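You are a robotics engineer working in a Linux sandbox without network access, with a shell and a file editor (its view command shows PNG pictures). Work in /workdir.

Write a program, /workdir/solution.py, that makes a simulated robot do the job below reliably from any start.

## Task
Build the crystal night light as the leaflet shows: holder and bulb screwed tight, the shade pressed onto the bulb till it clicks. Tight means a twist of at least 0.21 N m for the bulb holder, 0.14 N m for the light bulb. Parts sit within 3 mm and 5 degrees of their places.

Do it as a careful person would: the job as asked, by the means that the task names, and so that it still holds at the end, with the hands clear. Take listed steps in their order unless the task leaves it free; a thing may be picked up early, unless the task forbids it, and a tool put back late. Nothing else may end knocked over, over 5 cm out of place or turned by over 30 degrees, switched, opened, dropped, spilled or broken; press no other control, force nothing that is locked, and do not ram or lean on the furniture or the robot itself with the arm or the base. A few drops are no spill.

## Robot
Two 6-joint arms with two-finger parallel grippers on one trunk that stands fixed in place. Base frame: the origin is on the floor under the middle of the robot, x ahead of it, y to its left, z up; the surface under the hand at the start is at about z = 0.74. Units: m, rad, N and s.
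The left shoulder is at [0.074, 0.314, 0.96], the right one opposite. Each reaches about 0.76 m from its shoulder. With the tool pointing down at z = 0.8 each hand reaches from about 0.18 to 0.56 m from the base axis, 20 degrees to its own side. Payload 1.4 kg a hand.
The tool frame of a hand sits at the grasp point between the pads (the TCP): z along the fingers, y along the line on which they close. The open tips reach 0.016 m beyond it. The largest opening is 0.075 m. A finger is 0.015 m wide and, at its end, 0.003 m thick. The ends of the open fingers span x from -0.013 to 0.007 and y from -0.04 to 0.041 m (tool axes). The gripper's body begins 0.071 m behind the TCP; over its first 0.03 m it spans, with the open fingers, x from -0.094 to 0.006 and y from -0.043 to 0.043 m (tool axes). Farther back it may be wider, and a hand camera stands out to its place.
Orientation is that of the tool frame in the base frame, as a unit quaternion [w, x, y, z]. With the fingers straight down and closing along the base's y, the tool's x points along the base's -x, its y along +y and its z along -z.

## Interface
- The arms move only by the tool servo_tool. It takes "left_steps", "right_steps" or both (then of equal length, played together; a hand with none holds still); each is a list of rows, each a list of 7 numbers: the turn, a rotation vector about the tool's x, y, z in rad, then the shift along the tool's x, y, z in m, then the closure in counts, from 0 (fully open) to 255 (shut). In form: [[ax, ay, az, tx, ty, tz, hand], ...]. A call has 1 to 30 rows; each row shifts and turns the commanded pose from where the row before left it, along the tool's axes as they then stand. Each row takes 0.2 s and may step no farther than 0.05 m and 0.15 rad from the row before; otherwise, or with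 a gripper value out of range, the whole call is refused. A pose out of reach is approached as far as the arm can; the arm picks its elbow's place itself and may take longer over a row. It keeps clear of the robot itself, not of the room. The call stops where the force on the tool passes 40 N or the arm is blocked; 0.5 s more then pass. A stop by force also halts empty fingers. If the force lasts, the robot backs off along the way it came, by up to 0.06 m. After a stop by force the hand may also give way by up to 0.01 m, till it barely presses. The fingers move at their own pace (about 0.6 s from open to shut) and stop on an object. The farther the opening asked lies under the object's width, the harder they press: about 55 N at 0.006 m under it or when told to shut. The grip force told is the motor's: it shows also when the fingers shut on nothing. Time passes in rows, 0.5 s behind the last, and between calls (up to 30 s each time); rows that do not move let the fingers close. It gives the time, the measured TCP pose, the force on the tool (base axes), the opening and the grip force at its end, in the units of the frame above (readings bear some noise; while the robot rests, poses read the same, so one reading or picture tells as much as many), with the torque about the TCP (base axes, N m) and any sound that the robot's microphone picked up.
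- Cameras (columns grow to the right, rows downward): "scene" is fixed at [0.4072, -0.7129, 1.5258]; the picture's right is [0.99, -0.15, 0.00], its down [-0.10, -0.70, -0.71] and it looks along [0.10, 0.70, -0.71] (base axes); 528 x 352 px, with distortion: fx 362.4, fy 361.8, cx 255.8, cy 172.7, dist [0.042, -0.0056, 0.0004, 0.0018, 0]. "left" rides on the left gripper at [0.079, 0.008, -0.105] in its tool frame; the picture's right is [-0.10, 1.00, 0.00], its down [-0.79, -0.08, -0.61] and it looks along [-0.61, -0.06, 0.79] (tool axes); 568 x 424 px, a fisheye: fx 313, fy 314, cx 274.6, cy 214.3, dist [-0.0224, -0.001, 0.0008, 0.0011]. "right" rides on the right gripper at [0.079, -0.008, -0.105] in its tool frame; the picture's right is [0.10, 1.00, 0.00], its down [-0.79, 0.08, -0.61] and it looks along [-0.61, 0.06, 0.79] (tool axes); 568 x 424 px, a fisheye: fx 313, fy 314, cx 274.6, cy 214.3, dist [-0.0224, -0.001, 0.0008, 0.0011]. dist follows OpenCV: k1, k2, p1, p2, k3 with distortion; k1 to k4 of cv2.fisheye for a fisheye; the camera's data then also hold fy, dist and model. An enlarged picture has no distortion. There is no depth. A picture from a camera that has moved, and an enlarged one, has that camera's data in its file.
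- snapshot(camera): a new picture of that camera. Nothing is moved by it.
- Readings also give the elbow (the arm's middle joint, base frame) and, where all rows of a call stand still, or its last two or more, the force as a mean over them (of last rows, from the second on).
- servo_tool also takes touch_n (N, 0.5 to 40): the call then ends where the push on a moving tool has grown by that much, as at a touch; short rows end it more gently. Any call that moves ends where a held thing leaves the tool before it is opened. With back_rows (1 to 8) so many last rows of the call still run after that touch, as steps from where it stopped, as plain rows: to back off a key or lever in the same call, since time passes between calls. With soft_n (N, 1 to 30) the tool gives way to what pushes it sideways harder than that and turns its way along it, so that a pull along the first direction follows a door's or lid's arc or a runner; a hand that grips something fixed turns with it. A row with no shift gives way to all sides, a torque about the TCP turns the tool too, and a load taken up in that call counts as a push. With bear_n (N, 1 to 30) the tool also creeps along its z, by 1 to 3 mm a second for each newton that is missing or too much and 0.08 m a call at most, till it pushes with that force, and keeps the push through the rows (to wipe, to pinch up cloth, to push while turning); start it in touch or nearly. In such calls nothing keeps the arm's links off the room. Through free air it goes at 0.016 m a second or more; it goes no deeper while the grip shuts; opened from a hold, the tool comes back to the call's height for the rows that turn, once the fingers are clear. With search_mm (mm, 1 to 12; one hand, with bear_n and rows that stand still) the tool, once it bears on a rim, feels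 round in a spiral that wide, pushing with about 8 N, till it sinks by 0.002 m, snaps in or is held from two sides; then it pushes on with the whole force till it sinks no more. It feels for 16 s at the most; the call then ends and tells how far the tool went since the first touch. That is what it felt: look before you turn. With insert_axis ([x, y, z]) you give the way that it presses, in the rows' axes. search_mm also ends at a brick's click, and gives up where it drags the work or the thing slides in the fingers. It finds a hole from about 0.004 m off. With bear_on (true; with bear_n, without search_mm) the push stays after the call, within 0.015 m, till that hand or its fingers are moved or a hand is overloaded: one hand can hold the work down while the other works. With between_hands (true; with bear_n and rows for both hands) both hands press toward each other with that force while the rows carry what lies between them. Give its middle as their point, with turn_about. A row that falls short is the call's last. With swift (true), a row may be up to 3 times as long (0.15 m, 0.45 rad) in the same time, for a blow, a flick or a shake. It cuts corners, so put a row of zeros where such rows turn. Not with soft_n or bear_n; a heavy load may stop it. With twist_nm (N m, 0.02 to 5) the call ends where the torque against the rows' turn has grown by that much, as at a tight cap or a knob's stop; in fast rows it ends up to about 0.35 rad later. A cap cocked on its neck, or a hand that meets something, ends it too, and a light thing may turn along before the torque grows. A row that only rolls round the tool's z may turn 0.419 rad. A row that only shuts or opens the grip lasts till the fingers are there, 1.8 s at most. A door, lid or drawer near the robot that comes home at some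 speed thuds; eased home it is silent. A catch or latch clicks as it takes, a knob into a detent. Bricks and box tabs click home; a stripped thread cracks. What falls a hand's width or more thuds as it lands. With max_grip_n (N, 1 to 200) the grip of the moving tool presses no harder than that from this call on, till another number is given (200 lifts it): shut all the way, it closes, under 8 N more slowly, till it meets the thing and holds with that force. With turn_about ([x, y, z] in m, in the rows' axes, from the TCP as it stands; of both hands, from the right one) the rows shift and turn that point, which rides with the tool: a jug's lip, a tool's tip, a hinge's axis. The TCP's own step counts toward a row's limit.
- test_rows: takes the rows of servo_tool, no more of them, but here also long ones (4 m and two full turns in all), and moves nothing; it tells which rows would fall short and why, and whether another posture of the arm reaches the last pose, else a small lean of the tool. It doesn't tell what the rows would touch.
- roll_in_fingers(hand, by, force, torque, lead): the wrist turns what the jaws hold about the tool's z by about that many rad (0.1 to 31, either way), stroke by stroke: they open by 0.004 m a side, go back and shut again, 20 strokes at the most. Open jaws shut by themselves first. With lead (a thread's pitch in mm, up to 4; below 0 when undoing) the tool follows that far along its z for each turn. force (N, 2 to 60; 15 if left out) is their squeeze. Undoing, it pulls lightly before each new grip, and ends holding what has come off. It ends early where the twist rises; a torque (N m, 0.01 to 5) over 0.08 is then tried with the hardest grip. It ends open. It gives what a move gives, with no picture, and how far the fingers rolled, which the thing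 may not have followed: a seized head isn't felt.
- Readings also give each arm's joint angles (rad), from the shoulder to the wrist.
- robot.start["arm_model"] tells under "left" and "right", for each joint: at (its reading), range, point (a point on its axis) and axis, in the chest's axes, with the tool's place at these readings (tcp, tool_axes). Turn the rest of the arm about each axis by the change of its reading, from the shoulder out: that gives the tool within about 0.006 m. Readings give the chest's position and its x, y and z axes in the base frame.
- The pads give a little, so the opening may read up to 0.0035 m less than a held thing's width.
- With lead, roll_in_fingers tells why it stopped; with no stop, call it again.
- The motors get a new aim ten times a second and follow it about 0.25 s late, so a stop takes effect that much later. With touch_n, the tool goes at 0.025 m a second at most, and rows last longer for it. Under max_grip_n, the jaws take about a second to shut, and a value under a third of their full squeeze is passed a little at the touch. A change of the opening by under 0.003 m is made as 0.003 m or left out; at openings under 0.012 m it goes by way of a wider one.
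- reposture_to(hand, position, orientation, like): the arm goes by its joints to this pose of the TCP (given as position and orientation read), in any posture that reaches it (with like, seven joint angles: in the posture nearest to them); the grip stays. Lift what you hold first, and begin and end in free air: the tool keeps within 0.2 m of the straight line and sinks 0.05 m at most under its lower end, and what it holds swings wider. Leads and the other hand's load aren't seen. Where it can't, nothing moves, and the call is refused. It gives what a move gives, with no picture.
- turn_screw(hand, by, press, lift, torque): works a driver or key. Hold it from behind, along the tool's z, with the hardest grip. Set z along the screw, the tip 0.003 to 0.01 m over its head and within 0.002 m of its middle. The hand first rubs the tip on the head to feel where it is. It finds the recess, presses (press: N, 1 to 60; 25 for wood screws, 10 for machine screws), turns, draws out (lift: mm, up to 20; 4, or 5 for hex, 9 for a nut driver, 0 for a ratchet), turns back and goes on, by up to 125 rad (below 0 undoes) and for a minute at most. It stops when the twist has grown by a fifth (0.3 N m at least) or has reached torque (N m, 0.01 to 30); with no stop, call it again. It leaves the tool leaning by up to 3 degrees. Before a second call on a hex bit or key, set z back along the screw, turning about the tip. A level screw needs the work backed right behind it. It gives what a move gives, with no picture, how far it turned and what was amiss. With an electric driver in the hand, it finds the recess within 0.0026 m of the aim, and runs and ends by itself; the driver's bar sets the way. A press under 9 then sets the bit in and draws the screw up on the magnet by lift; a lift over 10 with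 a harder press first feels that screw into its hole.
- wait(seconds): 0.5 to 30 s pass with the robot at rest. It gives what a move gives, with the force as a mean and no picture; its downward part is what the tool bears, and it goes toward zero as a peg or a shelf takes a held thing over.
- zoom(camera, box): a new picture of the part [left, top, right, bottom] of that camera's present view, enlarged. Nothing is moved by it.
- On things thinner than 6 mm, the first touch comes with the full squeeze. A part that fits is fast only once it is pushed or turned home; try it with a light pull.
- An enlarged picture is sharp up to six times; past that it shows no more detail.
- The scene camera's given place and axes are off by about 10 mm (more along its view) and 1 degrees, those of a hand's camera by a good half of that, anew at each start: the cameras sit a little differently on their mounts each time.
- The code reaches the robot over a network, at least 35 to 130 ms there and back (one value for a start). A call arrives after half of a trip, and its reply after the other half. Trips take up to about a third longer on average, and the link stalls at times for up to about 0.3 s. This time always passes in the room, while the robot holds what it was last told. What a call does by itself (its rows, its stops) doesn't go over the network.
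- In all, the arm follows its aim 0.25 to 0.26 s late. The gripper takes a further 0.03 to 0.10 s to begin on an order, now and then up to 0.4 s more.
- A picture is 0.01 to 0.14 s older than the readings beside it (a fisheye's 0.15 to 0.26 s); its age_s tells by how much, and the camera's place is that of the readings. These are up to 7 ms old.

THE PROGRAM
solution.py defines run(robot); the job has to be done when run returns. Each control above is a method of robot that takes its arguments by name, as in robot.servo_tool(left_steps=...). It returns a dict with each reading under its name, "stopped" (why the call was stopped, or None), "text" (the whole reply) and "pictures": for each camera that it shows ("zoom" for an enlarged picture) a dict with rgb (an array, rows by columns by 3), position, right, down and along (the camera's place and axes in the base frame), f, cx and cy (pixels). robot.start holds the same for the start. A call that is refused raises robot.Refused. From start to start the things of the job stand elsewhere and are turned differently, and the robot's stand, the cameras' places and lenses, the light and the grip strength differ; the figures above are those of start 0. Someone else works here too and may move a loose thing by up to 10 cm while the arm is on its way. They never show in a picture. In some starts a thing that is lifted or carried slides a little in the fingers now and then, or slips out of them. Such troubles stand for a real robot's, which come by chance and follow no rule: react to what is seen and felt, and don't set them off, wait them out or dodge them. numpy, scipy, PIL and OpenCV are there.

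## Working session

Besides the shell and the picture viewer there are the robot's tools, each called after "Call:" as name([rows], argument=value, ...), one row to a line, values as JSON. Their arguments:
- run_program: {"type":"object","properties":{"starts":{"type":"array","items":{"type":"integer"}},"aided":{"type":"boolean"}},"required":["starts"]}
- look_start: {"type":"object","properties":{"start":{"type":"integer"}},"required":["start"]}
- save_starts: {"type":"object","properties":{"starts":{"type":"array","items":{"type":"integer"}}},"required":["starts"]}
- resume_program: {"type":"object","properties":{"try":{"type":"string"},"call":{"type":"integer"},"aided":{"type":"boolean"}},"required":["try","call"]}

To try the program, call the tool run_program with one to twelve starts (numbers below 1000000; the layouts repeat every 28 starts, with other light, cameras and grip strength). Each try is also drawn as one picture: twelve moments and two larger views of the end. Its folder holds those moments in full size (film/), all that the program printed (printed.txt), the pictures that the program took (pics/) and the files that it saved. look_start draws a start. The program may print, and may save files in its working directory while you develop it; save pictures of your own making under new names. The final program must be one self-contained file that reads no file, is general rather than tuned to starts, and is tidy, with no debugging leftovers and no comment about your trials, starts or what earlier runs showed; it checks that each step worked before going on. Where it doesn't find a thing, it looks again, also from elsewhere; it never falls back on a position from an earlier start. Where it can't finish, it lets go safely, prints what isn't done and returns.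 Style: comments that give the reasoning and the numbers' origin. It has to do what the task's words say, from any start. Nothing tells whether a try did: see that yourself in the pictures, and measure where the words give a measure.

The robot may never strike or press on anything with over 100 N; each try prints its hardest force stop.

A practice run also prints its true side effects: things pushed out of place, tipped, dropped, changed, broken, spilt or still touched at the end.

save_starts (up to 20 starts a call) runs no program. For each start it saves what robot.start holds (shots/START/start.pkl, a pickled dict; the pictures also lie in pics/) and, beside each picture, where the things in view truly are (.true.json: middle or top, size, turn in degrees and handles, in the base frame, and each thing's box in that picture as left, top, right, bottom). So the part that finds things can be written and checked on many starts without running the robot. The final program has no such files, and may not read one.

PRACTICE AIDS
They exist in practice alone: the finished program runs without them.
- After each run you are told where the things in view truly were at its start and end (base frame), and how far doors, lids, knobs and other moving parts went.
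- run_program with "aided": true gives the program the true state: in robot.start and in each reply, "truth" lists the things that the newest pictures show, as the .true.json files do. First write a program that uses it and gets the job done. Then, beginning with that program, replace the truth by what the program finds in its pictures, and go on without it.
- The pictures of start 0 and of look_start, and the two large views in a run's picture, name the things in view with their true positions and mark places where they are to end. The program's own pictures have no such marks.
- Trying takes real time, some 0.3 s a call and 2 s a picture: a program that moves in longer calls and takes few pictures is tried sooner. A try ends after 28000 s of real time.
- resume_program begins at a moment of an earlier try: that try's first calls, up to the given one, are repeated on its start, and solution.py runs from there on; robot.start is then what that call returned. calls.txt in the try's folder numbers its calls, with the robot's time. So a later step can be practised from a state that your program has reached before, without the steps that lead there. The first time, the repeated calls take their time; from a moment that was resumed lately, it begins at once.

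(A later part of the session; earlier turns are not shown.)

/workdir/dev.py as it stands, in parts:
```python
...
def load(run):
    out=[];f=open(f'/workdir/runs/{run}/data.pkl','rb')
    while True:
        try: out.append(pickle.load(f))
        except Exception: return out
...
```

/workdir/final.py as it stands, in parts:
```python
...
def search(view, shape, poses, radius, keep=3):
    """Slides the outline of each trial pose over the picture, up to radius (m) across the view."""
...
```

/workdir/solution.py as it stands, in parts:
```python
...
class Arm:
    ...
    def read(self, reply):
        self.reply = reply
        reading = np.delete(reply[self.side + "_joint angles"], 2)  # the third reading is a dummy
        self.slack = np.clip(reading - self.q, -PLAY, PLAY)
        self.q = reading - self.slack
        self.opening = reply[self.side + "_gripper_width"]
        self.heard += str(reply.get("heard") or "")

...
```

View /workdir/v/a.png

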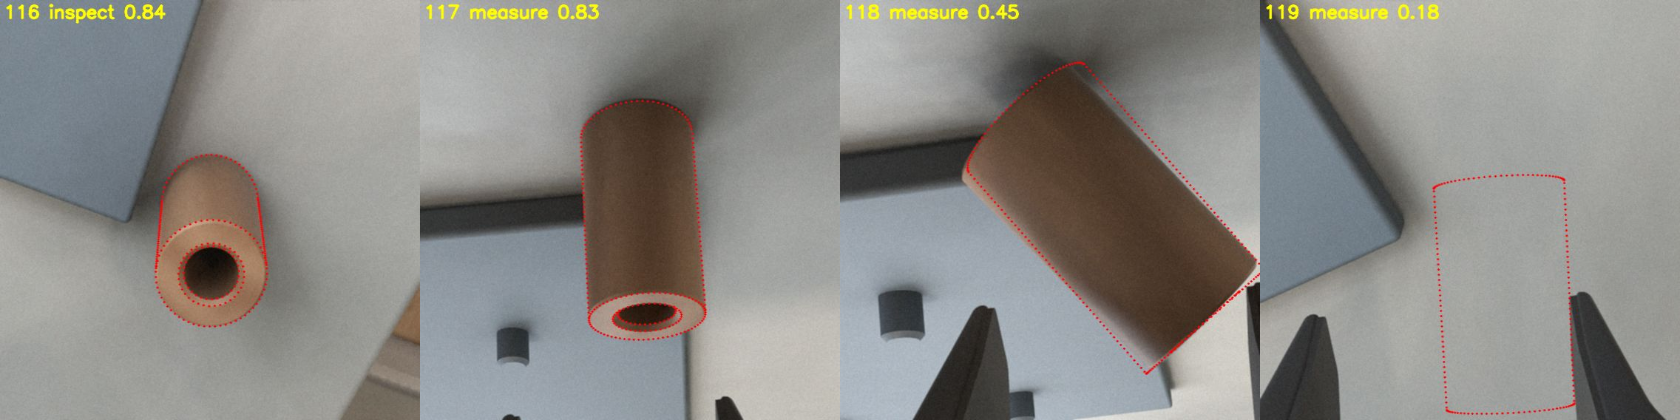

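```bash
cd /workdir && python3 - <<'E'
import pickle,numpy as np
np.set_printoptions(precision=1,suppress=True,linewidth=200)
M=pickle.load(open('runs/052_start203/moves.pkl','rb'))
for m in M:
    if 427<m['t']<444: print(round(m['t'],1),m['n'],m['rest'],'q0',m['q0']*1000,'q',m['q']*1000,'\n      lead0',(m['c0']-m['q0'])*1000,'lead',(m['c']-m['q'])*1000,'dc',(m['c']-m['c0'])*1000)
E
cat src/ga_map.py
```

```text
428.1 18 2 q0 [-647.2  207.8 2127.   796.8 1518.5 -978. ] q [-900.8  256.8 2062.   820.8 1675.5 1191. ] 
      lead0 [  9.2  22.4 -27.   12.2  -4.4 -19.3] lead [-12.3  19.7 -23.4   9.6  19.4  17.1] dc [-275.1   46.3  -61.4   21.4  180.7 2205.3]
434.6 16 2 q0 [-900.8  256.8 2062.   820.8 1675.5 1191. ] q [-1007.8    83.2  2587.     88.2  1027.5  -821. ] 
      lead0 [-12.3  19.7 -23.4   9.6  19.4  17.1] lead [-19.9 -10.2   9.3 -15.9 -17.4 -25.5] dc [ -114.6  -203.5   557.7  -758.1  -684.7 -2054.6]
436.6 4 1 q0 [-1007.8    83.2  2587.     88.2  1027.5  -821. ] q [-1022.8   220.8  2614.   -120.8  1015.5  -837. ] 
      lead0 [-16.  -10.2   9.3 -15.9 -17.4 -24. ] lead [-12.4  19.2   9.5  25.4  -8.1  -8.9] dc [ -11.4  166.9   27.2 -167.7   -2.8   -0.9]
440.3 2 0 q0 [-1022.8   220.8  2614.   -120.8  1015.5  -837. ] q [-1022.8    27.2  2544.    118.8  1015.5  -837. ] 
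      lead0 [-12.4  19.2   9.5  25.4  -8.1  -8.9] lead [-12.4 -16.4 -15.7  46.2  -8.1  -8.9] dc [   0.  -229.2  -95.2  260.4    0.     0. ]
443.4 10 2 q0 [-1022.8    27.2  2544.    118.8  1015.5  -837. ] q [-874.2  399.8 2074.   647.8 1558.5  360. ] 
      lead0 [-12.4 -16.4 -15.7  46.2  -8.1  -8.9] lead [  9.   22.5 -23.8  14.6  20.   11.3] dc [ 170.   411.5 -478.1  497.3  571.2 1217.3]
# ----------------------------------------------------------------------------------------------
# The table seen from above: where each part may be, the boards and the table's edge
# ----------------------------------------------------------------------------------------------
CELL = 0.002
GRID = np.stack(np.meshgrid(np.arange(0.15, 0.8, CELL), np.arange(-0.68, 0.68, CELL), [0.0], indexing="ij"), -1)[:, :, 0]


class Looks:
    """How a part shows from above: its radius there and its middle's usual height (m); its colour against the table's, as the
    logarithms of brightness, red over blue and excess of green; how far each of these may be off
    (twice what different light makes of them); the mix of them in which it stands out, and by how
    much at least; and the tilts (degrees) at which it can rest, on the level or over a board's edge."""

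    def __init__(self, size, height, colour, bounds, mix, contrast, tilts):
        self.size, self.height, self.colour, self.bounds = size, height, np.array(colour), np.array(bounds)
        self.mix, self.contrast, self.tilts = np.array(mix, np.float32), contrast, tilts


WARM, DARK, BRIGHT = (0, 1, 3), (-1, 0, 0), (1, 1, 0)
LOOKS = {  # large things first, since a small one's likeness can be found in them
    SHADE: Looks(0.062, 0.055, (-1.0, 0.41, 0.08), (0.7, 0.25, 0.07), WARM, 0.2, (0, 6, 104)),
    FOOT: Looks(0.052, 0.0, (-1.0, 0.54, 0.04), (0.6, 0.25, 0.04), WARM, 0.25, (0,)),
    DISH: Looks(0.034, 0.018, (-1.0, 1.05, 0.26), (0.9, 0.7, 0.18), WARM, 0.5, (0, 18, 150)),
    BULB: Looks(0.022, 0.022, (0.15, 0.05, -0.01), (0.3, 0.17, 0.03), BRIGHT, 0.08, (70,)),
    HOLDER: Looks(0.02, 0.021, (-1.55, 0.03, 0.0), (0.7, 0.28, 0.035), DARK, 0.35, (0, 90, 180)),
    COLLAR: Looks(0.017, 0.012, (-1.1, 0.56, 0.04), (0.7, 0.22, 0.04), WARM, 0.3, (0, 22, 90, 180)),
    SLEEVE: Looks(0.017, 0.022, (-0.8, 0.46, -0.02), (0.8, 0.24, 0.03), WARM, 0.15, (0, 90)),
    BEAD: Looks(0.012, 0.012, (-0.9, 0.85, 0.22), (0.8, 0.45, 0.12), WARM, 0.5, (0, 40, 90)),
    LARGE_BALL: Looks(0.023, 0.026, (-0.45, 0.11, 0.045), (0.6, 0.22, 0.03), WARM, 0.07, (0,)),
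    SMALL_BALL: Looks(0.019, 0.022, (-0.45, 0.11, 0.045), (0.6, 0.22, 0.03), WARM, 0.07, (0,)),
}
# The boards' pegs and socket block, which hold nothing: (ahead, left, width, height) from the middle, mm.
STUDS = {"left": [(-75, 70, 9, 10), (-75, -70, 9, 10), (-51, 0, 9, 10), (54, 70, 9, 10), (54, -70, 9, 10), (69, 0, 9, 10)],
         "right": [(-75, 61, 31, 14), (-75, -51, 9, 10)]}
BOARD_HALF = (0.13, 0.12, BOARD / 2)


def top_view(view, height):
    """The picture's colours laid on the level plane at that height; NaN where it isn't seen."""
    points = GRID + height * UP
    u = view.project(points)
    seen = view.usable(u) & ~view.covered(points) & (unit(view.eye - points)[..., 2] > 0.42)
    seen = cv2.erode(seen.astype(np.uint8), np.ones((7, 7))) > 0
    r, g, b = cv2.split(np.log(cv2.remap(cv2.GaussianBlur(view.rgb, (0, 0), 0.8), u.astype(np.float32), None, cv2.INTER_LINEAR) + 4))
    colours = np.dstack([(r + g + b) / 3, r - b, g - (r + b) / 2])
    # The bare table is the brightest wide surface.
    middle = colours[seen & (np.abs(GRID[..., 0] - 0.42) < 0.2) & (np.abs(GRID[..., 1]) < 0.55)]
    colours -= np.median(middle[middle[:, 0] > np.quantile(middle[:, 0], 0.7)], 0)
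    return np.where(seen[..., None], colours, np.nan)


def blanked(top, view, height, things):
    """A top view with those things painted over in the table's colour."""
    mask = np.zeros(view.free.shape, np.uint8)
    for thing in things:
        cv2.fillConvexPoly(mask, cv2.convexHull(np.round(view.project(thing.hull())).astype(np.int32)), 1)
    hidden = cv2.remap(cv2.dilate(mask, np.ones((3, 3))), view.project(GRID + height * UP).astype(np.float32), None, cv2.INTER_NEAREST)
    return top * (hidden == 0)[..., None]


def smoothed(image, width):
    """Local mean that leaves out NaN; NaN where too little is known."""
    known = np.isfinite(image).astype(np.float32)
    weight = cv2.GaussianBlur(known, (0, 0), width / CELL)
    return np.where(weight > 0.7, cv2.GaussianBlur(np.nan_to_num(image), (0, 0), width / CELL) / (weight + 1e-6), np.nan)


def blobs(shape, top):
    """Places where something of a part's size and colour stands out from all round it, best first."""
    looks = LOOKS[shape]
    signal = top @ looks.mix
    inside, width = np.nan_to_num(smoothed(signal, 0.5 * looks.size), nan=-9), int(looks.size / CELL) * 2 + 1
    inside[GRID[..., 0] < 0.18] = -9  # the robot's own beam reaches 0.171 m ahead
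    found = []
    for i, k in np.argwhere((inside == cv2.dilate(inside, np.ones((width, width)))) & (inside > -9)):
        near = np.s_[max(i - width, 0):i + width, max(k - width, 0):k + width]
        out = np.linalg.norm(GRID[near] - GRID[i, k], axis=2) / looks.size + 0 * signal[near]
        disc, ring = out < 0.9, (out > 1.3) & (out < 1.7)
        if ring.sum() > 20:
            # The part may fill only half the disc, and a neighbour a quarter of the ring.
            colour = np.median(top[near][disc & (signal[near] >= np.median(signal[near][disc]))], 0)
            off = np.abs(colour - looks.colour) / looks.bounds
            if off.max() < 1 and colour @ looks.mix - np.quantile(signal[near][ring], 0.75) > looks.contrast:
                found.append((norm(off), GRID[i, k] + (TABLE + looks.height) * UP))
    return [place for _, place in sorted(found, key=lambda f: f[0])]


def merged(tops):
    """The median of several top views."""
    count = np.isfinite(tops).sum(0, keepdims=True)
    return np.take_along_axis(np.sort(tops, 0), count // 2 * (count > 1), 0)[0]


def find_board(top, side):
    """The board on that side: the rectangle that is most clearly darker and bluer just inside its rim."""
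    blue = np.nan_to_num(np.clip(-top[..., 1] - 0.4 * top[..., 0], 0.08, 0.26) - 0.17)
    mine = (np.abs(GRID[..., 1] * MIRROR[side][1] - 0.28) < 0.2) & (np.abs(GRID[..., 0] - 0.44) < 0.18)
    patch = np.stack(np.meshgrid(*[np.arange(-100, 101) * CELL] * 2, [0.0], indexing="ij"), -1)[:, :, 0]

    def best(yaw):
        out = Box([0, 0, 0], BOARD_HALF, turn(UP * yaw)).outside(patch)
        stamp = (np.clip(-out / CELL, -1, 1) * np.exp(-(out / 0.02) ** 2)).astype(np.float32)
        score = cv2.filter2D(blue, -1, stamp, borderType=cv2.BORDER_CONSTANT) * mine
        return score.max(), score.argmax(), yaw

    rough = max(best(yaw) for yaw in np.arange(-44, 45, 4) * DEG)[2]
    _, cell, yaw = max(best(rough + more) for more in np.arange(-3, 3.1, 0.5) * DEG)
    return Box(GRID.reshape(-1, 3)[cell] + (TABLE + BOARD / 2) * UP, BOARD_HALF, turn(UP * yaw))


def front_edge(top):
    """How far ahead the table begins; before it lies the floor, which is dark and brown."""
    light = (top[..., 0] - top[..., 1])[:, np.abs(GRID[0, :, 1]) < 0.5]
    floor = (light < -0.75).sum(1) >= (light > -0.75).sum(1)
    return GRID[np.argmin(floor), 0, 0]


def find_leaflet(views):
    """The leaflet, as a box with a centimetre to spare.  It is an A3 sheet that leans back by 28 degrees,
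    ruled into four by three panels, with a big circle in the last."""
    lean = turn([0, 28 * DEG, 0])
    _, side, slope = lean.T
    lines = np.array([(y * side + z * slope, side) for y in np.linspace(-0.19, 0.19, 8) for z in (0.003, 0.094, 0.182, 0.268)]
                     + [(y * side + z * slope, slope) for y in np.linspace(-0.206, 0.206, 5) for z in np.linspace(0.03, 0.25, 6)]
                     + [((0.035 * np.cos(a) - 0.152) * side + (0.035 * np.sin(a) + 0.046) * slope, np.cos(a) * slope - np.sin(a) * side)
                        for a in np.arange(12) * 30 * DEG])
    places = np.stack(np.meshgrid(np.arange(0.5, 0.82, 0.008), np.arange(-0.3, 0.3, 0.008), [TABLE]), -1).reshape(-1, 1, 3)

    def best(yaw):
        points, ways = np.moveaxis(lines @ turn(UP * yaw).T, 1, 0)
        score = sum(view.agreement(places + points, ways, 2, 2.0) for view in views)
        return score.max(), score.argmax(), yaw

    _, n, yaw = max(best(yaw) for yaw in np.arange(-27, 28, 3) * DEG)
    axes = turn(UP * yaw) @ lean
    return Box(places[n, 0] + axes @ [0.04, 0, 0.149], [0.05, 0.22, 0.159], axes)


# ----------------------------------------------------------------------------------------------
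# Finding things
# ----------------------------------------------------------------------------------------------
# Places to look from, for the left hand: x, y, z of the TCP, heading and lean (degrees).  They are
# over the rod's tip, cover the table's half, and turn each joint both ways for the calibration.
LOOKOUTS = [(0.26, 0.3, 0.99, 0, 0), (0.42, 0.3, 0.98, 0, 5), (0.38, 0.25, 0.98, 70, 0), (0.36, 0.38, 0.98, -80, 0),
            (0.32, 0.15, 1.0, -45, 12), (0.3, 0.42, 0.98, 25, 5), (0.46, 0.2, 0.99, -10, 20)]
OWN = {"left": [FOOT] + STACK, "right": [FOOT, HOLDER, BULB, SHADE]}  # what lies in front of each arm
# More places for a thing that has got away: far ahead, far out, close to the robot and in the middle.
OUTPOSTS = [(0.5, 0.4, 0.98, 15, 20), (0.32, 0.47, 0.98, 55, 25), (0.24, 0.12, 1.0, -70, 5), (0.42, 0.05, 1.01, -35, 25)]
# Leans and headings aside (degrees) for a close look from above and from the side.
FROM_ABOVE = [(10, 0), (5, -70), (5, 70), (25, 0), (25, -50), (25, 50), (40, 0), (45, -70), (45, 70), (45, -35), (45, 35), (55, 0)]
FROM_THE_SIDE = [(50, 0), (50, -40), (50, 40), (60, 0)]


class Finder(Eyes):
    def __init__(self, robot):
        super().__init__(robot)
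        self.views = {}  # each arm's pictures from its lookouts

    def knows(self, shape):
        return shape in self.room.things and self.room.things[shape].score > 0

    def identify(self, view, shape, centre, doubt, step):
        """The best fit of a part near that place, whichever way it rests."""
        if shape is FOOT:  # it carries along what is on its rod
            view.screens = [Thing(s, centre + HEIGHTS[s] * UP, UP) for s in self.lamp[1:]]
        return self.match(view, shape, centre, tilted(LOOKS[shape].tilts, step), doubt, 0.05 if shape is FOOT else 0.2)

    def in_the_open(self, point, eye, things):
        """Whether a point is neither in nor behind one of those things, the leaflet with its drawings or a wall."""
        sight = np.linspace(point, eye, 80)
        return all(t.distance(sight).min() > 0 for t in things + self.room.walls)

    def confirm(self, arm, rough, least, doubt):
        """Enlarges what may be a part.  If it fits with more than that score, and its size in the picture puts
        it within doubt (m) of the table, the part is taken to be there; gives that fit, or None."""
        shape, things = rough.shape, self.room.things
        view = arm.zoom(rough.centre, 1.3 * shape.size + 0.006)
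        fit = self.identify(view, shape, rough.centre, 0.005 + 0.15 * shape.size, 15)
        thing = Thing(shape, fit.centre, UP if shape is FOOT else fit.axis, fit.score)
        thing.mark = Mark(*self.room.rest_height(thing))
        self.show(view, [fit], "new", fit.centre * 1000, angle(fit.axis, UP) / DEG, (fit.centre[2] - thing.mark.height) * 1000, rough.score, least)
        if fit.score < least or abs(fit.centre[2] - thing.mark.height) > doubt:
            return None
        if shape in things:
            arm.cal.forget(things[shape].mark)
        things[shape] = thing
        arm.cal.note(view, fit, thing.mark)
        if shape is FOOT:
            self.shift_lamp(fit.centre)
        return fit

    def scan(self, arm, shapes, doubt):
        """Takes a picture and looks in it for those parts in turn, each within doubt (m) of its place if it has one."""
        view, height = arm.snapshot(), TABLE + 0.02
        top = top_view(view, height)
        taken = [t for s, t in self.placed().items() if s not in shapes and not (s in self.lamp and FOOT in shapes)]
        for shape in shapes:
            known = self.room.things[shape] if self.knows(shape) else None
            wide, shown, near, others = 0.008 + 0.45 * shape.size, 0.4 if shape is FOOT and self.lamp[1:] else 0.7, [], []
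            for place in blobs(shape, blanked(top, view, height, taken)):
                if norm(place - view.eye) < 0.55 and self.in_the_open(place + 0.015 * UP, view.eye, taken):
                    (near if known and norm(flat(known.centre - place)) < doubt + shape.radius / 2 else others).append(place)
            fits = [self.match(view, shape, place, [known.axis], wide) for place in near]
            best = max((f for f in fits if f.score > 0.5 and f.shown > shown), key=lambda f: f.score, default=None)
            if best:
                arm.cal.note(view, best, known.mark)
                sight = best.centre - view.eye
                known.centre = view.eye + sight * (known.centre[2] - view.eye[2]) / sight[2]
            fits = [self.identify(view, shape, place, wide, 30) for place in others[:5] if not best or known.score < 0.68]
            for rough in sorted((f for f in fits if f.score > 0.42 and f.shown > shown), key=lambda f: -f.score)[:2]:
                # Likenesses fit with up to 0.57, the parts themselves with 0.6 to 0.9.  One elsewhere has to
                # fit better than the first, unless that is gone and may have been moved there.
                moved = known and not best and norm(known.centre - rough.centre) < 0.13
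                fit = self.confirm(arm, rough, 0.6 if moved else known.score + 0.03 if known else 0.48 if shape is FOOT else 0.56, doubt)
                if fit:
                    known, best = self.room.things[shape], fit
            view.screens = []
            if best:
                taken.append(Thing(shape, best.centre, best.axis))
        self.show(view, [Fit(t.shape, t.centre, t.axis) for t in taken], "scan", quiet=True)
        return view

    def comb(self, arm, shape, point):
        """Looks for a part's outline all round a point, since its colour doesn't stand out on or against another."""
        others = [t for s, t in self.placed().items() if not (s in self.lamp and shape is FOOT)]
        for x, y in sorted(product((-1, 0, 1), repeat=2), key=np.linalg.norm):
            place = np.r_[point[:2] + 0.08 * np.array([x, y]), TABLE + LOOKS[shape].height]
            if arm.sees(place, 0.45) and not self.knows(shape):
                view = arm.zoom(place, shape.size + 0.045)
                view.screens = [t for t in others if norm(flat(t.centre - place)) < 0.2]
                rough = self.identify(view, shape, place, 0.045, 25)
                self.show(view, [rough], "comb", rough.centre * 1000)
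                if rough.score > 0.5 and rough.shown > 0.5 and self.in_the_open(rough.centre + 0.003 * UP, view.eye, others):
                    self.confirm(arm, rough, 0.6, 0.03)

    def visit(self, arm, p, rot):
        """Takes the hand to a pose to look from, if it can go there with room to spare."""
        q = arm.cal.joints(p, rot)
        if joint_room(q) < 0.04 or arm.clearance(q) < 0.025:
            return False
        try:
            arm.travel(q, rest=2)
        except NoWay:
            return False
        return True

    def lookouts(self, arm, places, point=None):
        """Takes the hand to each of those lookouts in turn; given a point, to those that face it first."""
        mirror = MIRROR[arm.side]
        poses = [(np.array(place[:3]) * mirror, attitude(place[3] * DEG * mirror[1], place[4] * DEG)) for place in places]
        if point is not None:
            poses.sort(key=lambda pose: angle(pose[1].T @ (point - pose[0]) - arm.cal.eye, CLEAR_SIGHT))
        return (pose for pose in poses if self.visit(arm, *pose))

    def close_looks(self, arm, thing, ways):
        """Takes the camera near to a thing, in each of those ways in turn."""
        for lean, aside in ways:
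            rot = attitude(arm.heading(thing.centre) + aside * DEG, lean * DEG)
            if self.visit(arm, thing.centre - rot @ (arm.cal.eye + (0.16 + 2 * thing.shape.size) * CLEAR_SIGHT), rot):
                yield lean, aside

    def calibrate(self, arm):
        places = arm.cal.solve()
        for thing in self.room.things.values():
            thing.centre = places.get(thing.mark, thing.centre)

    def survey(self, arm):
        """Calibrates the arm and maps its half of the table."""
        views = []
        for _ in self.lookouts(arm, LOOKOUTS):
            if not arm.cal.tips:
                arm.grip(WIDEST)
                self.find_fingertips(arm)
                arm.grip(0)  # shut fingers hide less
                self.calibrate(arm)
            # Errors of 6 degrees misplace a thing by 5 cm at first.
            views.append(self.scan(arm, [s for s in LOOKS if s in OWN[arm.side]], 0.05 if len(views) < 3 else 0.025))
            self.calibrate(arm)
        if not arm.cal.tips or len(arm.cal.sightings) < 6:
            raise Trouble("the %s camera has seen too little to guide its hand" % arm.side)
        for view in views:
            (view.eye, view.axes), view.tool = arm.cal.camera(view.q), arm.cal.tool(view.q)
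        top = merged([top_view(view, TABLE + BOARD / 2) for view in views])
        self.room.add_board(find_board(top, arm.side), STUDS[arm.side])
        self.room.front = max(self.room.front, front_edge(top))
        for shape in self.room.things.keys() & OWN[arm.side]:
            thing = self.room.things[shape]
            thing.mark.height, thing.mark.doubt = self.room.rest_height(thing)
        self.calibrate(arm)
        self.views[arm.side] = views

    def map_table(self):
        """Surveys both halves of the table, and notes what the hands must keep off."""
        for arm in (self.right, self.left):
            if arm.side not in self.views:
                if self.views:
                    arm.other.park()
                self.survey(arm)
        leaflet = find_leaflet(self.views["right"] + self.views["left"])
        self.say("leaflet", leaflet.centre * 1000, np.arctan2(*leaflet.axes[1::-1, 0]) / DEG)
        # The table stands against a wall on the left, which leaves room for the board and the parts round it.
        wall = max(0.58, self.room.boards[1].centre[1] + 0.27)
        self.room.walls += [leaflet, Box([0.4, wall + 0.1, 1], [1, 0.1, 1])]
        for thing in self.room.things.values():
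            if leaflet.distance(thing.centre) < -0.005:  # one of its drawings
                thing.score = 0

    def owner(self, shape):
        return self.left if shape in OWN["left"] else self.right

    def neighbours(self, point):
        """The parts that lie loose round a point, the large ones first."""
        held = [arm.held.thing.shape for arm in (self.left, self.right) if arm.held]
        return [s for s in LOOKS if self.knows(s) and s not in held and (s not in self.lamp or not self.lamp[1:])
                and norm(flat(self.room.things[s].centre - point)) < 0.25]

    def locate(self, shape):
        """Searches the table for a thing whose place isn't known, beginning where it was last."""
        owner, last = self.owner(shape), self.room.things.get(shape)
        point = last and np.r_[last.centre[:2], TABLE]
        self.say("LOCATE", shape.name)
        for arm in (owner, owner.other):
            arm.other.park()
            arm.closure = 255
            for n, _ in enumerate(self.lookouts(arm, LOOKOUTS + OUTPOSTS, point)):
                # A part that has fallen may have pushed others aside.
                self.scan(arm, (self.neighbours(point) if last and shape is not FOOT else []) + [shape], 0.025)
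                if last and n in (1, 2, 3):
                    self.comb(arm, shape, point)
                if self.knows(shape):
                    self.truth(shape)
                    return
        raise Trouble("the %s can't be found" % shape.name)

    def look_round(self, arm, centre):
        """Checks from above that the loose things round a point have stayed put."""
        arm.other.park()
        arm.closure = 255
        if next(self.lookouts(arm, LOOKOUTS, centre), None):
            self.scan(arm, self.neighbours(centre), 0.025)

    def sightings(self, arm, thing):
        """Looks at a part from near, from up to seven sides; gives each picture with the part's fit in it."""
        seen = 0
        for _ in self.close_looks(arm, thing, FROM_ABOVE):
            view = self.close_up(arm, thing.shape, thing.centre, 0.016)
            fit = self.identify(view, thing.shape, thing.centre, 0.016, 5)
            self.show(view, [fit], "inspect", (fit.centre - thing.centre) * 1000, angle(fit.axis, UP) / DEG, angle(fit.axis, thing.axis) / DEG)
            if fit.score > 0.5:
                thing.centre, seen = fit.centre, seen + 1
                yield view, fit
            if not seen:
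                raise Lost(thing.shape)
            if seen == 7:
                return

    def inspect_ball(self, arm, ball):
        """Looks at a ball till one direction for its bore beats all that are 20 degrees or more from it."""
        axes, total = np.array(tilted(np.arange(0, 91, 2), 2)), 0
        for view, fit in self.sightings(arm, ball):
            total = total + bore_scores(view, fit, axes)
            ball.axis = axes[total.argmax()]
            self.say("  margin", total.max() - total[np.abs(axes @ ball.axis) < np.cos(20 * DEG)].max(), angle(ball.axis, UP) / DEG)
            if total.max() - total[np.abs(axes @ ball.axis) < np.cos(20 * DEG)].max() > 0.15:
                break
        if angle(ball.axis, UP) < 9 * DEG:  # so near to upright it would sink onto its flat
            ball.axis = UP

    def inspect(self, arm, thing):
        """Looks at a part till it is plain which way its axis points, and which end is which."""
        shape, looks = thing.shape, []

        def margin(axis):
            """By how much the fits with that axis beat the others, over all looks."""
            total = 0
            for fits in looks:
                along = np.array([f.axis @ axis for f in fits])
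                same = (np.abs(along) if GRIPS[shape].either_end else along) > np.cos(20 * DEG)
                scores = np.array([f.score for f in fits])
                total += max(scores[same], default=scores.min()) - max(scores[~same], default=0.45)
            return total

        for view, fit in self.sightings(arm, thing):
            looks.append([fit, self.match(view, shape, fit.centre, [-fit.axis], 0.004)])
            thing.axis = max(chain(*looks), key=lambda f: margin(f.axis) + 0.01 * f.score).axis
            self.say("  margin", margin(thing.axis), [round(f.score, 2) for f in looks[-1]], angle(thing.axis, UP) / DEG)
            if margin(thing.axis) > 0.08 and (thing.axis[2] > -0.5 or len(looks) > 2):  # upside down is unlikely
                break
        if GRIPS[shape].either_end and thing.axis[2] < 0:
            thing.axis = -thing.axis
        if angle(thing.axis, UP) < 4 * DEG:  # as near as it can be told, it stands flat
            thing.axis = UP
```

```bash
cd /workdir && cat > t86.py <<'E'
import pickle,glob,numpy as np,sys
from dev import *
S=load() if 'load' in globals() else None
import importlib
ns={}
exec(open('solution.py').read().split('# ---- development harness')[0],ns)
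lagf=ns['friction_lag'];jac=ns['jacobian'];fw=ns['forward']
np.set_printoptions(precision=0,suppress=True,linewidth=200)
R=[]
for f in sorted(glob.glob('runs/04[47]_*/moves.pkl')+glob.glob('runs/052_*/moves.pkl')):
    for m in pickle.load(open(f,'rb')):
        d=m['q']-m['q0']
        if m['ok'] and not m['held'] and m['rest']>=1 and np.abs(d).max()>.04 and np.abs(d).max()<.45 and m['n']<8:
            lag=lagf(m['q']);way=np.sign(m['c']-m['c0']);e=((m['c']-m['q'])-way*lag)*(np.abs(d)>.02)
            p,rot,_=fw(m['q'],m['side'])
            if p[2]<.83:
                err=rot.T@(jac(m['q'],m['side'])[:3]@-e)
                R.append((f[5:17],m['t'],m['q'],d,e,err))
E_=np.array([r[5] for r in R])*1000;print(len(R),'tool err pct',[np.percentile(np.abs(E_),p,axis=0) for p in (50,90,99,100)])
e4=np.array([r[4][3]*np.sign(r[3][3]) for r in R])*1000;print('q4 short pct',np.percentile(e4,[0,1,5,50,95,99,100]))
for r in sorted(R,key=lambda r:-abs(r[5][1]))[:14]: print(r[0],r[1],'q',r[2]*1000,'d',r[3]*1000,'e',r[4]*1000,'err',r[5]*1000)
E
python3 t86.py
```

```text
Traceback (most recent call last):
  File "/workdir/t86.py", line 3, in <module>
    S=load() if 'load' in globals() else None
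      ~~~~^^
TypeError: load() missing 1 required positional argument: 'run'
```

```bash
cd /workdir && sed -i '2,3d' t86.py && python3 t86.py
```

```text
934 tool err pct [array([1., 0., 1.]), array([5., 5., 3.]), array([10., 13.,  8.]), array([15., 17., 14.])]
q4 short pct [-44. -29. -20.  -0.  14.  23.  52.]
052_start208 89.8 q [ 599.  863. 1739. -631. 1480.  -41.] d [  30.  -66.  162. -122.   63.   28.] e [ 24. -17.  19.  11. -19. -16.] err [-1. 17.  4.]
044_start152 87.6 q [ 601.  867. 1734. -629. 1482.  -41.] d [  26.  -66.  164. -127.   56.   25.] e [ 21. -12.   8.  14. -22. -12.] err [ 0. 16.  2.]
047_start183 93.7 q [ 603.  872. 1730. -556. 1482.  -55.] d [  20.  -71.  170. -124.   53.   23.] e [ 18. -14.   4.  15. -25. -11.] err [ 4. 15.  2.]
052_start208 92.0 q [ 674.  769. 1922. -706. 1550.   -8.] d [ 75. -94. 183. -75.  70.  33.] e [ 20. -18.   9.   0. -23. -16.] err [ 6. 14.  3.]
047_start168 94.3 q [ 810.  593. 2364. -945. 1628.   43.] d [ 82.  -5.  21. -24.  78.  30.] e [ 21.  -0.   1.  17. -26.  -1.] err [-5. 14.  1.]
052_start205 90.6 q [ 975.  617. 2301. -936. 1514.    3.] d [ -46.   -2.   82. -123.  -87.  -29.] e [-17.  -0.   1.  26.  31.  -6.] err [ -6. -14.   2.]
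052_start208 94.0 q [ 739.  722. 2050. -807. 1612.   18.] d [  65.  -47.  128. -101.   62.   26.] e [ 18.  -8.  14.  21. -28. -14.] err [-7. 14.  4.]
044_start143 99.7 q [ 744.  755. 2015. -805. 1660.   20.] d [ 58. -51. 133. -94.  56.  30.] e [ 20. -10.  -1.  40. -20.  -9.] err [-4. 14.  3.]
052_start199 137.7 q [ 849.  635. 2247. -893. 1708.   36.] d [126.  -7.   4.  12. 123.  56.] e [ 19.  -0.  -0.   0. -26.  -6.] err [-0. 14.  1.]
044_start152 89.6 q [ 678.  785. 1900. -709. 1555.   -6.] d [ 77. -82. 166. -80.  73.  35.] e [ 17. -16.   6.   1. -25. -11.] err [ 6. 13.  2.]
052_start211 97.4 q [ 603.  854. 1755. -559. 1478.  -55.] d [  21.  -72.  169. -122.   56.   28.] e [ 16. -12.   2.  20. -25. -15.] err [ 2. 13.  2.]
047_start172 104.1 q [ 494.  514. 2263. -292.  590. -853.] d [  54.  -66.  154. -197.   33.  101.] e [19.  4.  9. 26. -6. -7.] err [-3. 13. -5.]
044_start152 91.3 q [ 739.  724. 2039. -793. 1608.   22.] d [ 61. -61. 139. -84.  52.  28.] e [ 17. -16.   1.  11. -22. -12.] err [ 5. 13.  2.]
047_start168 90.9 q [ 631.  631. 2266. -882. 1458.  -39.] d [ 60. -14.  55. -73.  88.  27.] e [ 18.  -0.   7.  11. -20.   2.] err [-6. 12.  1.]
```

```bash
cd /workdir && sed -i "s/if p\[2\]<.83:/if p[2]<.83 and p[2]-fw(m['q0'],m['side'])[0][2]<-.018 and m['n']<=4:/" t86.py && python3 t86.py
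```

```text
352 tool err pct [array([1., 1., 1.]), array([4., 3., 2.]), array([9., 7., 5.]), array([10., 11.,  8.])]
q4 short pct [-44. -22. -15.   2.  16.  25.  31.]
052_start207 359.8 q [ 107.   78. 2654.  390. 2180. 1458.] d [   0.  110.   47. -145.    4.   -7.] e [ -0.   9. -11. -31.   0.   0.] err [ 1. 11.  0.]
052_start207 322.9 q [ -517.   109.  2629.   434.   964. -1592.] d [  -3.  119.   40. -146.  -14.  -13.] e [ -0.  -2.  -7. -24.   0.   0.] err [ 1. -9.  1.]
052_start207 432.7 q [ -590.   156.  2610.   455.   888. -1680.] d [ -15.  124.   37. -138.  -14.  -21.] e [ -0.   4.  -9. -15.  -0. -13.] err [-0. -7.  1.]
052_start207 395.8 q [ 144.  268. 2467.  690. 2234. 1961.] d [   0.  110.   26. -116.   11.    9.] e [  0.   2.  -8. -18.   0.  -0.] err [-2.  7.  1.]
052_start203 436.6 q [-1023.   221.  2614.  -121.  1016.  -837.] d [ -15.  138.   27. -209.  -12.  -16.] e [-0.  5. -6. 44.  0.  0.] err [-6.  6.  0.]
047_start183 477.9 q [ 245. 1203.  608. 1353. 1761.  -48.] d [  69.  260. -353.  190.  165. -143.] e [-10.  -4.  27.   2.  13.  -5.] err [-7.  6. -4.]
044_start151 284.5 q [ -587.   153.  2617.   444.   884. -1681.] d [ -14.  135.   33. -156.  -16.  -24.] e [-0. -4. -9. -6. -0.  1.] err [ 1. -6.  2.]
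047_start172 91.9 q [  191.   858.  1449.   795.   492. -1493.] d [  -2.  109.   90. -167.  -32.  -44.] e [ -0.  -0. -18.  -2. -24.   1.] err [ 8. -6.  1.]
052_start207 480.4 q [  246.   175.  2580.   347.   876. -1507.] d [  -5.  115.   40. -137.  -20.  -19.] e [-0. -5. -9. -4.  5. -0.] err [ 1. -6.  2.]
052_start199 753.0 q [-346.  833. 1331. 1030. 1578.  133.] d [ -29.  406. -361.  224.    3.   97.] e [-14. -18.  17.  -7.   0.   6.] err [-1.  6.  3.]
047_start178 691.0 q [-515.  493. 2156.  519. 1239. 1661.] d [ -15.   98.   17. -110.   -6.    7.] e [ -0. -17.   0. -13.  -0.   0.] err [-2. -6.  5.]
044_start151 338.3 q [  244.   172.  2573.   355.   872. -1505.] d [  -2.  117.   36. -156.  -19.   -5.] e [ -0.  -2.  -7. -10.   0.  -0.] err [ 1. -5.  1.]
052_start201 352.9 q [  -21.    -8.  2802.   240.   865. -1872.] d [ -12.  164.   54. -203.   -7.  -14.] e [ -0.   2.  -7. -10.  -0.  -0.] err [-1. -5.  1.]
044_start150 270.5 q [ 718.  174. 2479.  420. 2354. 1556.] d [   5.  152.   92. -227.   17.   40.] e [ 0.  0. -7. -3.  0. 23.] err [1. 5. 1.]
```

```bash
cd /workdir && awk '/STEP 5/,/STEP 6/' runs/052_start207/log.txt | cut -c1-160 | head -64; grep -B14 -A6 "TROUBLE a pose" runs/052_start211/log.txt | cut -c1-170; grep -B8 -A12 "TROUBLE the right arm was" runs/052_start208/log.txt | cut -c1-170
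```

```text
298 ##### STEP 5 call 249 cpu 54
304 #88 p dish 0.78/1.00 inspect [5.3 0.8 0.4] 0.2998 2.002
304   margin 0.001426 [0.78, 0.78] 178.9
308 #89 p dish 0.84/1.00 inspect [-0.1 -1.   0.3] 0.8035 179.4
308   margin 0.06737 [0.84, 0.77] 0.8035
314 #90 p dish 0.82/1.00 inspect [-0.6  1.6 -0.6] 1.537 1.367
314   margin 0.1107 [0.82, 0.78] 0.8035
314 === grasp drip dish left  1.178 (35, np.int64(2)) 35
314    TRUTH p dish [269 347 759] t0 y-67;
321 #91 p dish 0.78/1.00 measure [ 2.2  1.2 -1.4] 1.125
323 #92 p dish 0.74/0.96 measure [ 3.3  0.5 -0.5] 7.153
325 #93 p dish 0.74/0.97 measure [ 0.3  0.1 -1.2] 0.6727
333 at grasp [ 0.2 -0.7 18.3]
336 gripped 0 0
336 TROUBLE the drip dish is not squarely between the fingers
347 #95 p dish 0.78/1.00 inspect [5.1 0.1 3.4] 0.368 8.317
347   margin 0.008287 [0.78, 0.77] 0.368
351 #96 p dish 0.84/1.00 inspect [-0.3 -1.4  0.2] 0.878 0.9124
351   margin 0.08477 [0.84, 0.76] 0.878
351 === grasp drip dish left  1.259 (35, np.int64(2)) 35
351    TRUTH p dish [271 346 759] t0 y-67;
358 #97 p dish 0.79/1.00 measure [ 2.2 -0.4 -1.6] 1.124
360 #98 p dish 0.72/0.95 measure [ 2.   0.1 -1. ] 3.039
361 #99 p dish 0.70/0.95 measure [-2.5  2.4 -3. ] 1.03
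367 at grasp [ 0.   0.6 19.5]
369 gripped 0 0.1
369 TROUBLE the drip dish is not squarely between the fingers
381 #101 p dish 0.78/1.00 inspect [3.6 0.9 5.1] 0.3578 4.876
381   margin 0.001346 [0.78, 0.78] 0.3578
385 #102 p dish 0.84/1.00 inspect [-0.4 -1.4  0.5] 0.8328 0.791
385   margin 0.07911 [0.84, 0.76] 0.8328
390 #103 p dish 0.81/1.00 inspect [-0.9  1.7 -0.6] 1.643 1.375
390   margin 0.1319 [0.81, 0.76] 0.8328
390 === grasp drip dish left  2.399 (40, np.int64(2)) 40
390    TRUTH p dish [271 348 759] t0 y-66;
394 #104 p dish 0.77/1.00 measure [ 1.9 -2.1 -1.2] 1.613
396 #105 p dish 0.72/0.98 measure [ 2.   0.4 -0.5] 4.126
397 #106 p dish 0.72/0.99 measure [ 1.2  2.3 -0.6] 3.383
408 at grasp [-0.5 -0.7 17.6]
410 gripped 0 0
410 TROUBLE the drip dish is not squarely between the fingers
423 #108 p dish 0.78/1.00 inspect [4.9 1.4 2.9] 0.3205 8.311
423   margin 0.0102 [0.78, 0.77] 0.3205
427 #109 p dish 0.83/1.00 inspect [ 0.3 -1.4  0.2] 0.7451 0.7797
427   margin 0.08779 [0.83, 0.76] 0.7451
427 === grasp drip dish left  2.655 (40, np.int64(2)) 40
427    TRUTH p dish [271 350 759] t0 y-69;
431 #110 p dish 0.76/1.00 measure [ 0.   2.7 -2.6] 1.242
433 #111 p dish 0.72/0.97 measure [2.7 1.5 0.1] 7.494
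435 #112 p dish 0.69/0.97 measure [-0.8 -0.7 -2.2] 7.696
444 at grasp [-0.8 -0.5 -0.1]
446 gripped 0.0211 14.2
448 #113 p dish 0.75/0.87 hold [-0.3 -0.1 -0.4] 0.4932 [ 1.  -0.1 12.3] 39.72 0.4866
448 way 0.1197 0 0.002
454 #114 p dish 0.74/0.87 hold [-0.  -0.   0.1] 0.04604 [ 1.  -0.1 12.4] 39.71 0.4417
454   thread 0.667 0.5162
454 #115 rod 0.89/1.00 rod [-12.2  -3.2  -0. ] [0.2 1. ]
458   step 0.012 [-0.9 -0.2 11. ]
458 #116 p dish 0.73/0.87 hold [ 0.1  0.  -0.2] 0.02313 [ 1.1 -0.1 12.2] 39.71 0.4198
458   thread -0.05651 0.4626
458 #117 rod 0.82/0.95 rod [ 0.8 -1.6 -0.5] [0.2 0.8]
460   step 0.009 [0.2 0.  7.4]
462   down [-0.3  0.4 -1.4]
462    TRUTH t foot [377 -13 838] t0 y-155; p dish [377 -13 934] t2 y-53;
460   step 0.009 [ 0.1 -0.6 10.9]
463   down [-0.2 -0.  -3.9]
463    TRUTH t foot [392 -48 838] t0 y65; sleeve [392 -48 939] t1 y-112;
463 #122 sleeve 0.86/0.83 hold [ 0.   0.  -0.1] 0.07069 [0.3 0.  6.3] 40.21 0.1092
465   seat [ 0.7 -1.4  3.2] 0.0215
468    TRUTH t foot [392 -48 838] t0 y65; sleeve [392 -48 904] t0 y-112;
468 #123 sleeve 0.79/0.91 on lamp [ 0.9 -2.7  2.1]
468 ##### STEP 7 call 373 cpu 71
475 #124 t bulb 0.29/1.00 new [334.1  91.5 755.9] 69.03 -5.234 0.4653 0.6736
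478 #126 holder 0.87/1.00 inspect [1.3 3.1 2.5] 90.06 5.215
478   margin 0.2569 [0.87, 0.61] 90.06
478 === grasp bulb holder right  1.685 (90, np.int64(0)) 0.06589
478    TRUTH holder [ 511 -228  763] t90 y-75;
484 #127 holder 0.87/1.00 measure [ 3.2 -0.   1.1] 0.1435
484 TROUBLE a pose is out of the right arm's reach
493 #129 holder 0.87/1.00 inspect [ 5.3  3.1 -0.2] 89.83 0.3785
493   margin 0.2382 [0.87, 0.63] 89.83
493 === grasp bulb holder right  3.843 (90, np.int64(1)) 10.05
493    TRUTH holder [ 511 -228  763] t90 y-75;
501 #130 holder 0.87/1.00 measure [ 0.6 -0.9 -0.1] 0.3663
505 #131 holder 0.89/1.00 measure [-1.8 -0.7 -0.9] 0.1293
  STOP stopped in row 5 (right hand): the torque grew by the amount asked; the commanded pose is now the measured one
763   stroke 0.42 1.489 [-1.7 -0.9 -1. ] 0.0288 -0.12 0 0.03 None
763    TRUTH t foot [397 -57 838] t0 y17; holder [396 -57 942] t0 y165;
  STOP stopped in row 5 (right hand): the torque grew by the amount asked; the commanded pose is now the measured one
766   stroke 0.42 0.8695 [-1.2 -0.3 -2.3] 0.0288 -0.11 0 0.03 None
766    TRUTH t foot [396 -57 838] t0 y17; holder [396 -57 942] t0 y164;
777 ##### STEP 8 call 567 cpu 88
  STOP stopped in row 5 (right hand): the held thing left the tool; the commanded pose is now the measured one
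783 TROUBLE the right arm was stopped: stopped in row 5 (right hand): the held thing left the tool; the commanded pose is now the measured one
788 #166 t bulb 0.87/1.00 inspect [3.5 2.2 2.4] 73.06 9.314
788   margin 0.706 [0.87, 0.16] 73.06
788 === grasp light bulb right  1.82 (70, np.int64(2)) 10.47
788    TRUTH t bulb [ 320 -241  764] t73 y-1;
792 #167 t bulb 0.89/1.00 measure [-0.   0.  -1.4] 0.08163
794 #168 t bulb 0.87/1.00 measure [2.2 0.2 0.2] 1.481
795 #169 t bulb 0.83/1.00 measure [-1.5 -0.3 -0.7] 2.053
800 at grasp [ 1.  -0.5  0.6]
802 gripped 0.0403 13.5
804 #170 t bulb 0.74/0.95 hold [-0.1 -0.1  1.5] 0.3593 [14.7 -0.1 17.1] 68.14 0.08272
804 set_on 68.14 70.49 0.4887
810 #171 t bulb 0.79/0.96 hold [-0.1  0.   0.3] 0.2179 [14.6 -0.1 17.3] 68.35 0.06132
```

```bash
cd /workdir && python3 - <<'E'
import cv2,numpy as np
ims=[cv2.resize(cv2.imread('runs/052_start209/d%03d.jpg'%k),(420,420)) for k in (76,87,88,94)]
cv2.imwrite('v/a.png',np.hstack(ims))
E
cat src/g_eyes.py; grep -h "on lamp" runs/04[47]_*/log.txt runs/052_*/log.txt | python3 -c "
import sys,re,numpy as np
from collections import defaultdict
D=defaultdict(list)
for l in sys.stdin:
    m=re.search(r'#\d+ (.*) (\S+)/(\S+) on lamp \[(.*)\]',l);D[m[1]].append([float(m[2]),float(m[3])]+[float(x) for x in m[4].split()])
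for k,v in D.items():
    v=np.array(v);print(k,len(v),'score',np.round(np.sort(v[:,0])[:5],2),'shown',np.sort(v[:,1])[:3],'xy',np.round(np.sort(np.hypot(v[:,2],v[:,3]))[-5:],1),'z',np.sort(v[:,4])[[0,1,-2,-1]])
"
```

```text
# ----------------------------------------------------------------------------------------------
# Close looks: at the fingertips, at a thing whose place is about known, at what the hand holds
# ----------------------------------------------------------------------------------------------
class Eyes:
    def __init__(self, robot):
        self.robot, self.room = robot, Room()
        self.left, self.right = Arm(robot, "left", self.room), Arm(robot, "right", self.room)
        self.left.other, self.right.other = self.right, self.left
        self.lamp = [FOOT]  # what has been put together so far
        # Where the left camera saw the rod's tip when a part last went on.  So far over the table
        # the calibrated arm reads heights between 1 mm too low and 7 mm too high.
        self.rod_tip = (TABLE + ROD_TOP + 0.003) * UP

    def say(self, *words):
        pass

    def show(self, view, fits, *words, quiet=False):
        pass

    def truth(self, *shapes):
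        pass

    def shift_lamp(self, point):
        """Notes that the lamp's axis runs through that point."""
        for shape in self.lamp:
            thing = self.room.things[shape]
            thing.centre = np.r_[point[:2], thing.centre[2]]

    def find_fingertips(self, arm):
        """Tells the calibration in which directions the camera sees the ends of its own fingers."""
        found = []
        for sign in (-1, 1):
            corner = Fingertip.CORNER + [0, sign * arm.opening / 2, 0]
            p, rot = arm.pose()
            view = arm.zoom(p + rot @ (corner - [0.005, 0, 0.008]), 0.032)
            (p, rot), view.tool = view.tool, None
            fit = self.match(view, Fingertip(rot, sign), p + rot @ corner, [UP], 0.022, 1e-4)
            self.show(view, [fit], "tip", rot.T @ (fit.centre - p - rot @ corner) * 1000)
            if fit.score < 0.8:
                return
            found.append((corner, unit(fit.centre - view.eye) @ view.axes))
        arm.cal.tips += found

    def placed(self):
        """The things whose places are known, those in a hand included."""
        things = {shape: thing for shape, thing in self.room.things.items() if thing.score > 0}
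        for arm in (self.left, self.right):
            if arm.held:
                (p, rot), shape = arm.pose(), arm.held.thing.shape
                things[shape] = Thing(shape, p + rot @ arm.held.centre, rot @ arm.held.axis)
        return things

    def close_up(self, arm, shape, centre, doubt):
        """An enlarged picture of a part, which knows the things that may hide some of it."""
        view = arm.zoom(centre, 1.1 * shape.size + doubt)
        own = {ROD: [FOOT], SHAFT: [FOOT], CANDLE: [FOOT, SLEEVE, HOLDER, BULB]}.get(shape, [shape])
        sight = np.linspace(view.eye, centre, 30)
        view.screens = [t for s, t in self.placed().items() if s not in own and t.distance(sight).min() < shape.size]
        return view

    def match(self, view, shape, centre, axes, doubt, lean=0.15):
        """The best fit of a part that lies within doubt (m) of centre with one of those axes."""
        d = centre - view.eye
        steps = int(doubt / norm(d) / 0.05 + 0.5)
        poses = [(centre + d * 0.05 * k, a) for k in sorted(range(-steps, steps + 1), key=abs) for a in axes]
        # A coarse start may slip onto a neighbouring line, so the believed pose is tried as it is, too.
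        starts = [(f, 0.0012) for f in search(view, shape, poses, doubt)] + [(Fit(shape, centre, axes[0]), 0.0005)]
        return max((refine(view, f, max(doubt / 2, 0.002), lean, first) for f, first in starts), key=lambda f: f.support)

    def measure(self, arm, thing, doubt=0.008, least=0.5):
        """Looks closely at a thing that stands about where it is believed to, and takes the new pose."""
        shape = thing.shape
        view = self.close_up(arm, shape, thing.centre, doubt)
        tilt_known = shape in self.lamp or shape in BALLS  # a ball's axis doesn't show from the side
        fit = self.match(view, shape, thing.centre, [thing.axis], doubt, 0.03 if tilt_known else 0.15)
        if fit.score < 0.65 and not tilt_known:  # it may lie otherwise than it seemed
            axes = [swing(UP, thing.axis) @ a for a in tilted(range(6, 31, 6), 6)]
            fit = max(fit, self.match(view, shape, thing.centre, axes, max(doubt, 0.01)), key=lambda f: f.support)
        self.show(view, [fit], "measure", (fit.centre - thing.centre) * 1000, angle(fit.axis, thing.axis) / DEG)
        if fit.score < least or fit.shown < 0.35:
            raise Lost(FOOT if shape in self.lamp else shape)
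        thing.centre = fit.centre
        if shape in self.lamp:
            self.shift_lamp(fit.centre)
        elif not tilt_known:
            thing.axis = fit.axis
        return fit

    def find_rod(self, arm, tip, doubt):
        """The place of the rod's tip."""
        view = self.close_up(arm, ROD, tip - 0.014 * UP, doubt)
        fit = self.match(view, ROD, tip, [UP], doubt, 0.02)
        height = self.rod_tip[2]
        for _ in range(2):
            # The shaft fits at any height, so the rod's end alone has to tell that.  Each millimetre
            # from the height that it last had costs a hundredth of the score.
            starts = [np.r_[fit.centre[:2], height + dz] for dz in np.linspace(-0.0075, 0.0075, 11)]
            fit = max((refine(view, Fit(ROD_END, start, UP), 0.003, 0.02, 0.0006) for start in starts),
                      key=lambda f: f.score - 10 * abs(f.centre[2] - height))
            # A highlight may pass for its edge and make it seem farther off, but the thread's pitch tells better.
            ratio, clearness = thread_scale(view, fit.centre)
            if clearness < 0.25:  # the thread shows with 0.3 to 0.8, and other shading with up to 0.2
                ratio = 1.0
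            there, sight = view.eye + ratio * (fit.centre - view.eye), unit(flat(fit.centre - view.eye))
            starts = [fit.centre] + [there + aside * cross(UP, sight) for aside in (-0.0005, 0, 0.0005)]
            fit = max((refine(view, Fit(ROD, start, UP), 0.001, 0.02, 0.0004) for start in starts),
                      key=lambda f: f.score - 40 * clearness * abs((f.centre - there) @ sight))
            self.say("  thread", (fit.centre - there) @ sight * 1000, clearness)
            if abs(ratio - 1) < 0.03:
                break
        self.show(view, [fit], "rod", (fit.centre - tip) * 1000, fit.axis[:2] / DEG)
        if fit.score < 0.55:
            raise Lost(FOOT)
        self.shift_lamp(fit.centre)
        return fit.centre

    def check_hold(self, arm, doubt=0.005):
        """Measures how the part sits in the fingers; gives how far it has shifted there."""
        hold, (p, rot) = arm.held, arm.pose()
        shape = hold.thing.shape
        view = arm.zoom(p + rot @ hold.centre, 1.1 * shape.reach + doubt)
        p, rot = view.tool

        def look(swings, wide):
            """It can slide between the pads and swing about the line through them, by those degrees."""
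            place = GRIPS[shape].place
            axes = [rot @ pivoted(hold, a * DEG).axis for a in swings]
            return [self.match(view, shape, p + rot @ (hold.centre + place * hold.axis) - place * a, [a], wide, 0.04) for a in axes]

        # Mostly it sits as before, so another pose has to have a fifth more support.
        fit = look([0], doubt)[0]
        for least, swings, wide in ((0.9, (-8, -4, 4, 8), doubt), (0.62, range(-40, 41, 5), 0.012)):
            if fit.score < least:
                other = max(look(swings, wide), key=lambda f: f.support)
                fit = other if other.support > fit.support + 0.2 * abs(fit.support) else fit
        centre, axis = rot.T @ (fit.centre - p), rot.T @ fit.axis
        self.show(view, [fit], "hold", (centre - hold.centre) * 1000, angle(axis, hold.axis) / DEG, centre * 1000, lean_of(axis) / DEG, axis[1] / DEG)
        if fit.score < 0.4:
            raise Trouble("the %s is not seen in the fingers" % shape.name)
        shift, hold.centre = norm(centre - hold.centre), centre
        if shape not in BALLS or angle(axis, hold.axis) > 6 * DEG:  # a ball's axis shows only roughly
            hold.axis = axis
        return shift


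collar 39 score [0.47 0.53 0.55 0.66 0.72] shown [0.52 0.55 0.57] xy [ 8.1 10.4 12.1 13.5 15.1] z [-9.3 -7.   8.8 10.1]
l ball 72 score [0.48 0.58 0.65 0.66 0.67] shown [0.72 0.81 0.83] xy [ 7.8  9.2 11.5 12.8 16.5] z [-8.  -5.5  8.6  9.8]
s bead 37 score [0.55 0.55 0.7  0.75 0.77] shown [0.68 0.77 0.77] xy [ 7.7  9.1 13.3 14.9 15.1] z [-3.8 -3.   7.3  8.8]
p dish 35 score [0.61 0.62 0.63 0.63 0.63] shown [0.67 0.69 0.7 ] xy [3.7 3.9 4.5 4.9 5. ] z [-1.5 -0.3  6.7  8.5]
sleeve 34 score [0.59 0.74 0.75 0.76 0.76] shown [0.71 0.87 0.88] xy [2.8 2.9 3.  3.1 8.6] z [-0.6 -0.2  6.9  8. ]
holder 34 score [0.62 0.68 0.71 0.71 0.72] shown [0.92 0.92 0.93] xy [6.2 8.  8.2 8.7 8.7] z [-4.6 -3.7  5.3  5.7]
t bulb 34 score [0.68 0.7  0.7  0.71 0.71] shown [0.83 0.86 0.86] xy [ 3.   3.9  4.3  6.7 12.3] z [-3.1 -0.   6.2  7.1]
pshade 33 score [0.8  0.81 0.82 0.82 0.83] shown [0.95 0.95 0.95] xy [3.3 3.6 3.8 3.9 4. ] z [-1.1 -0.7  7.6  8.4]
```

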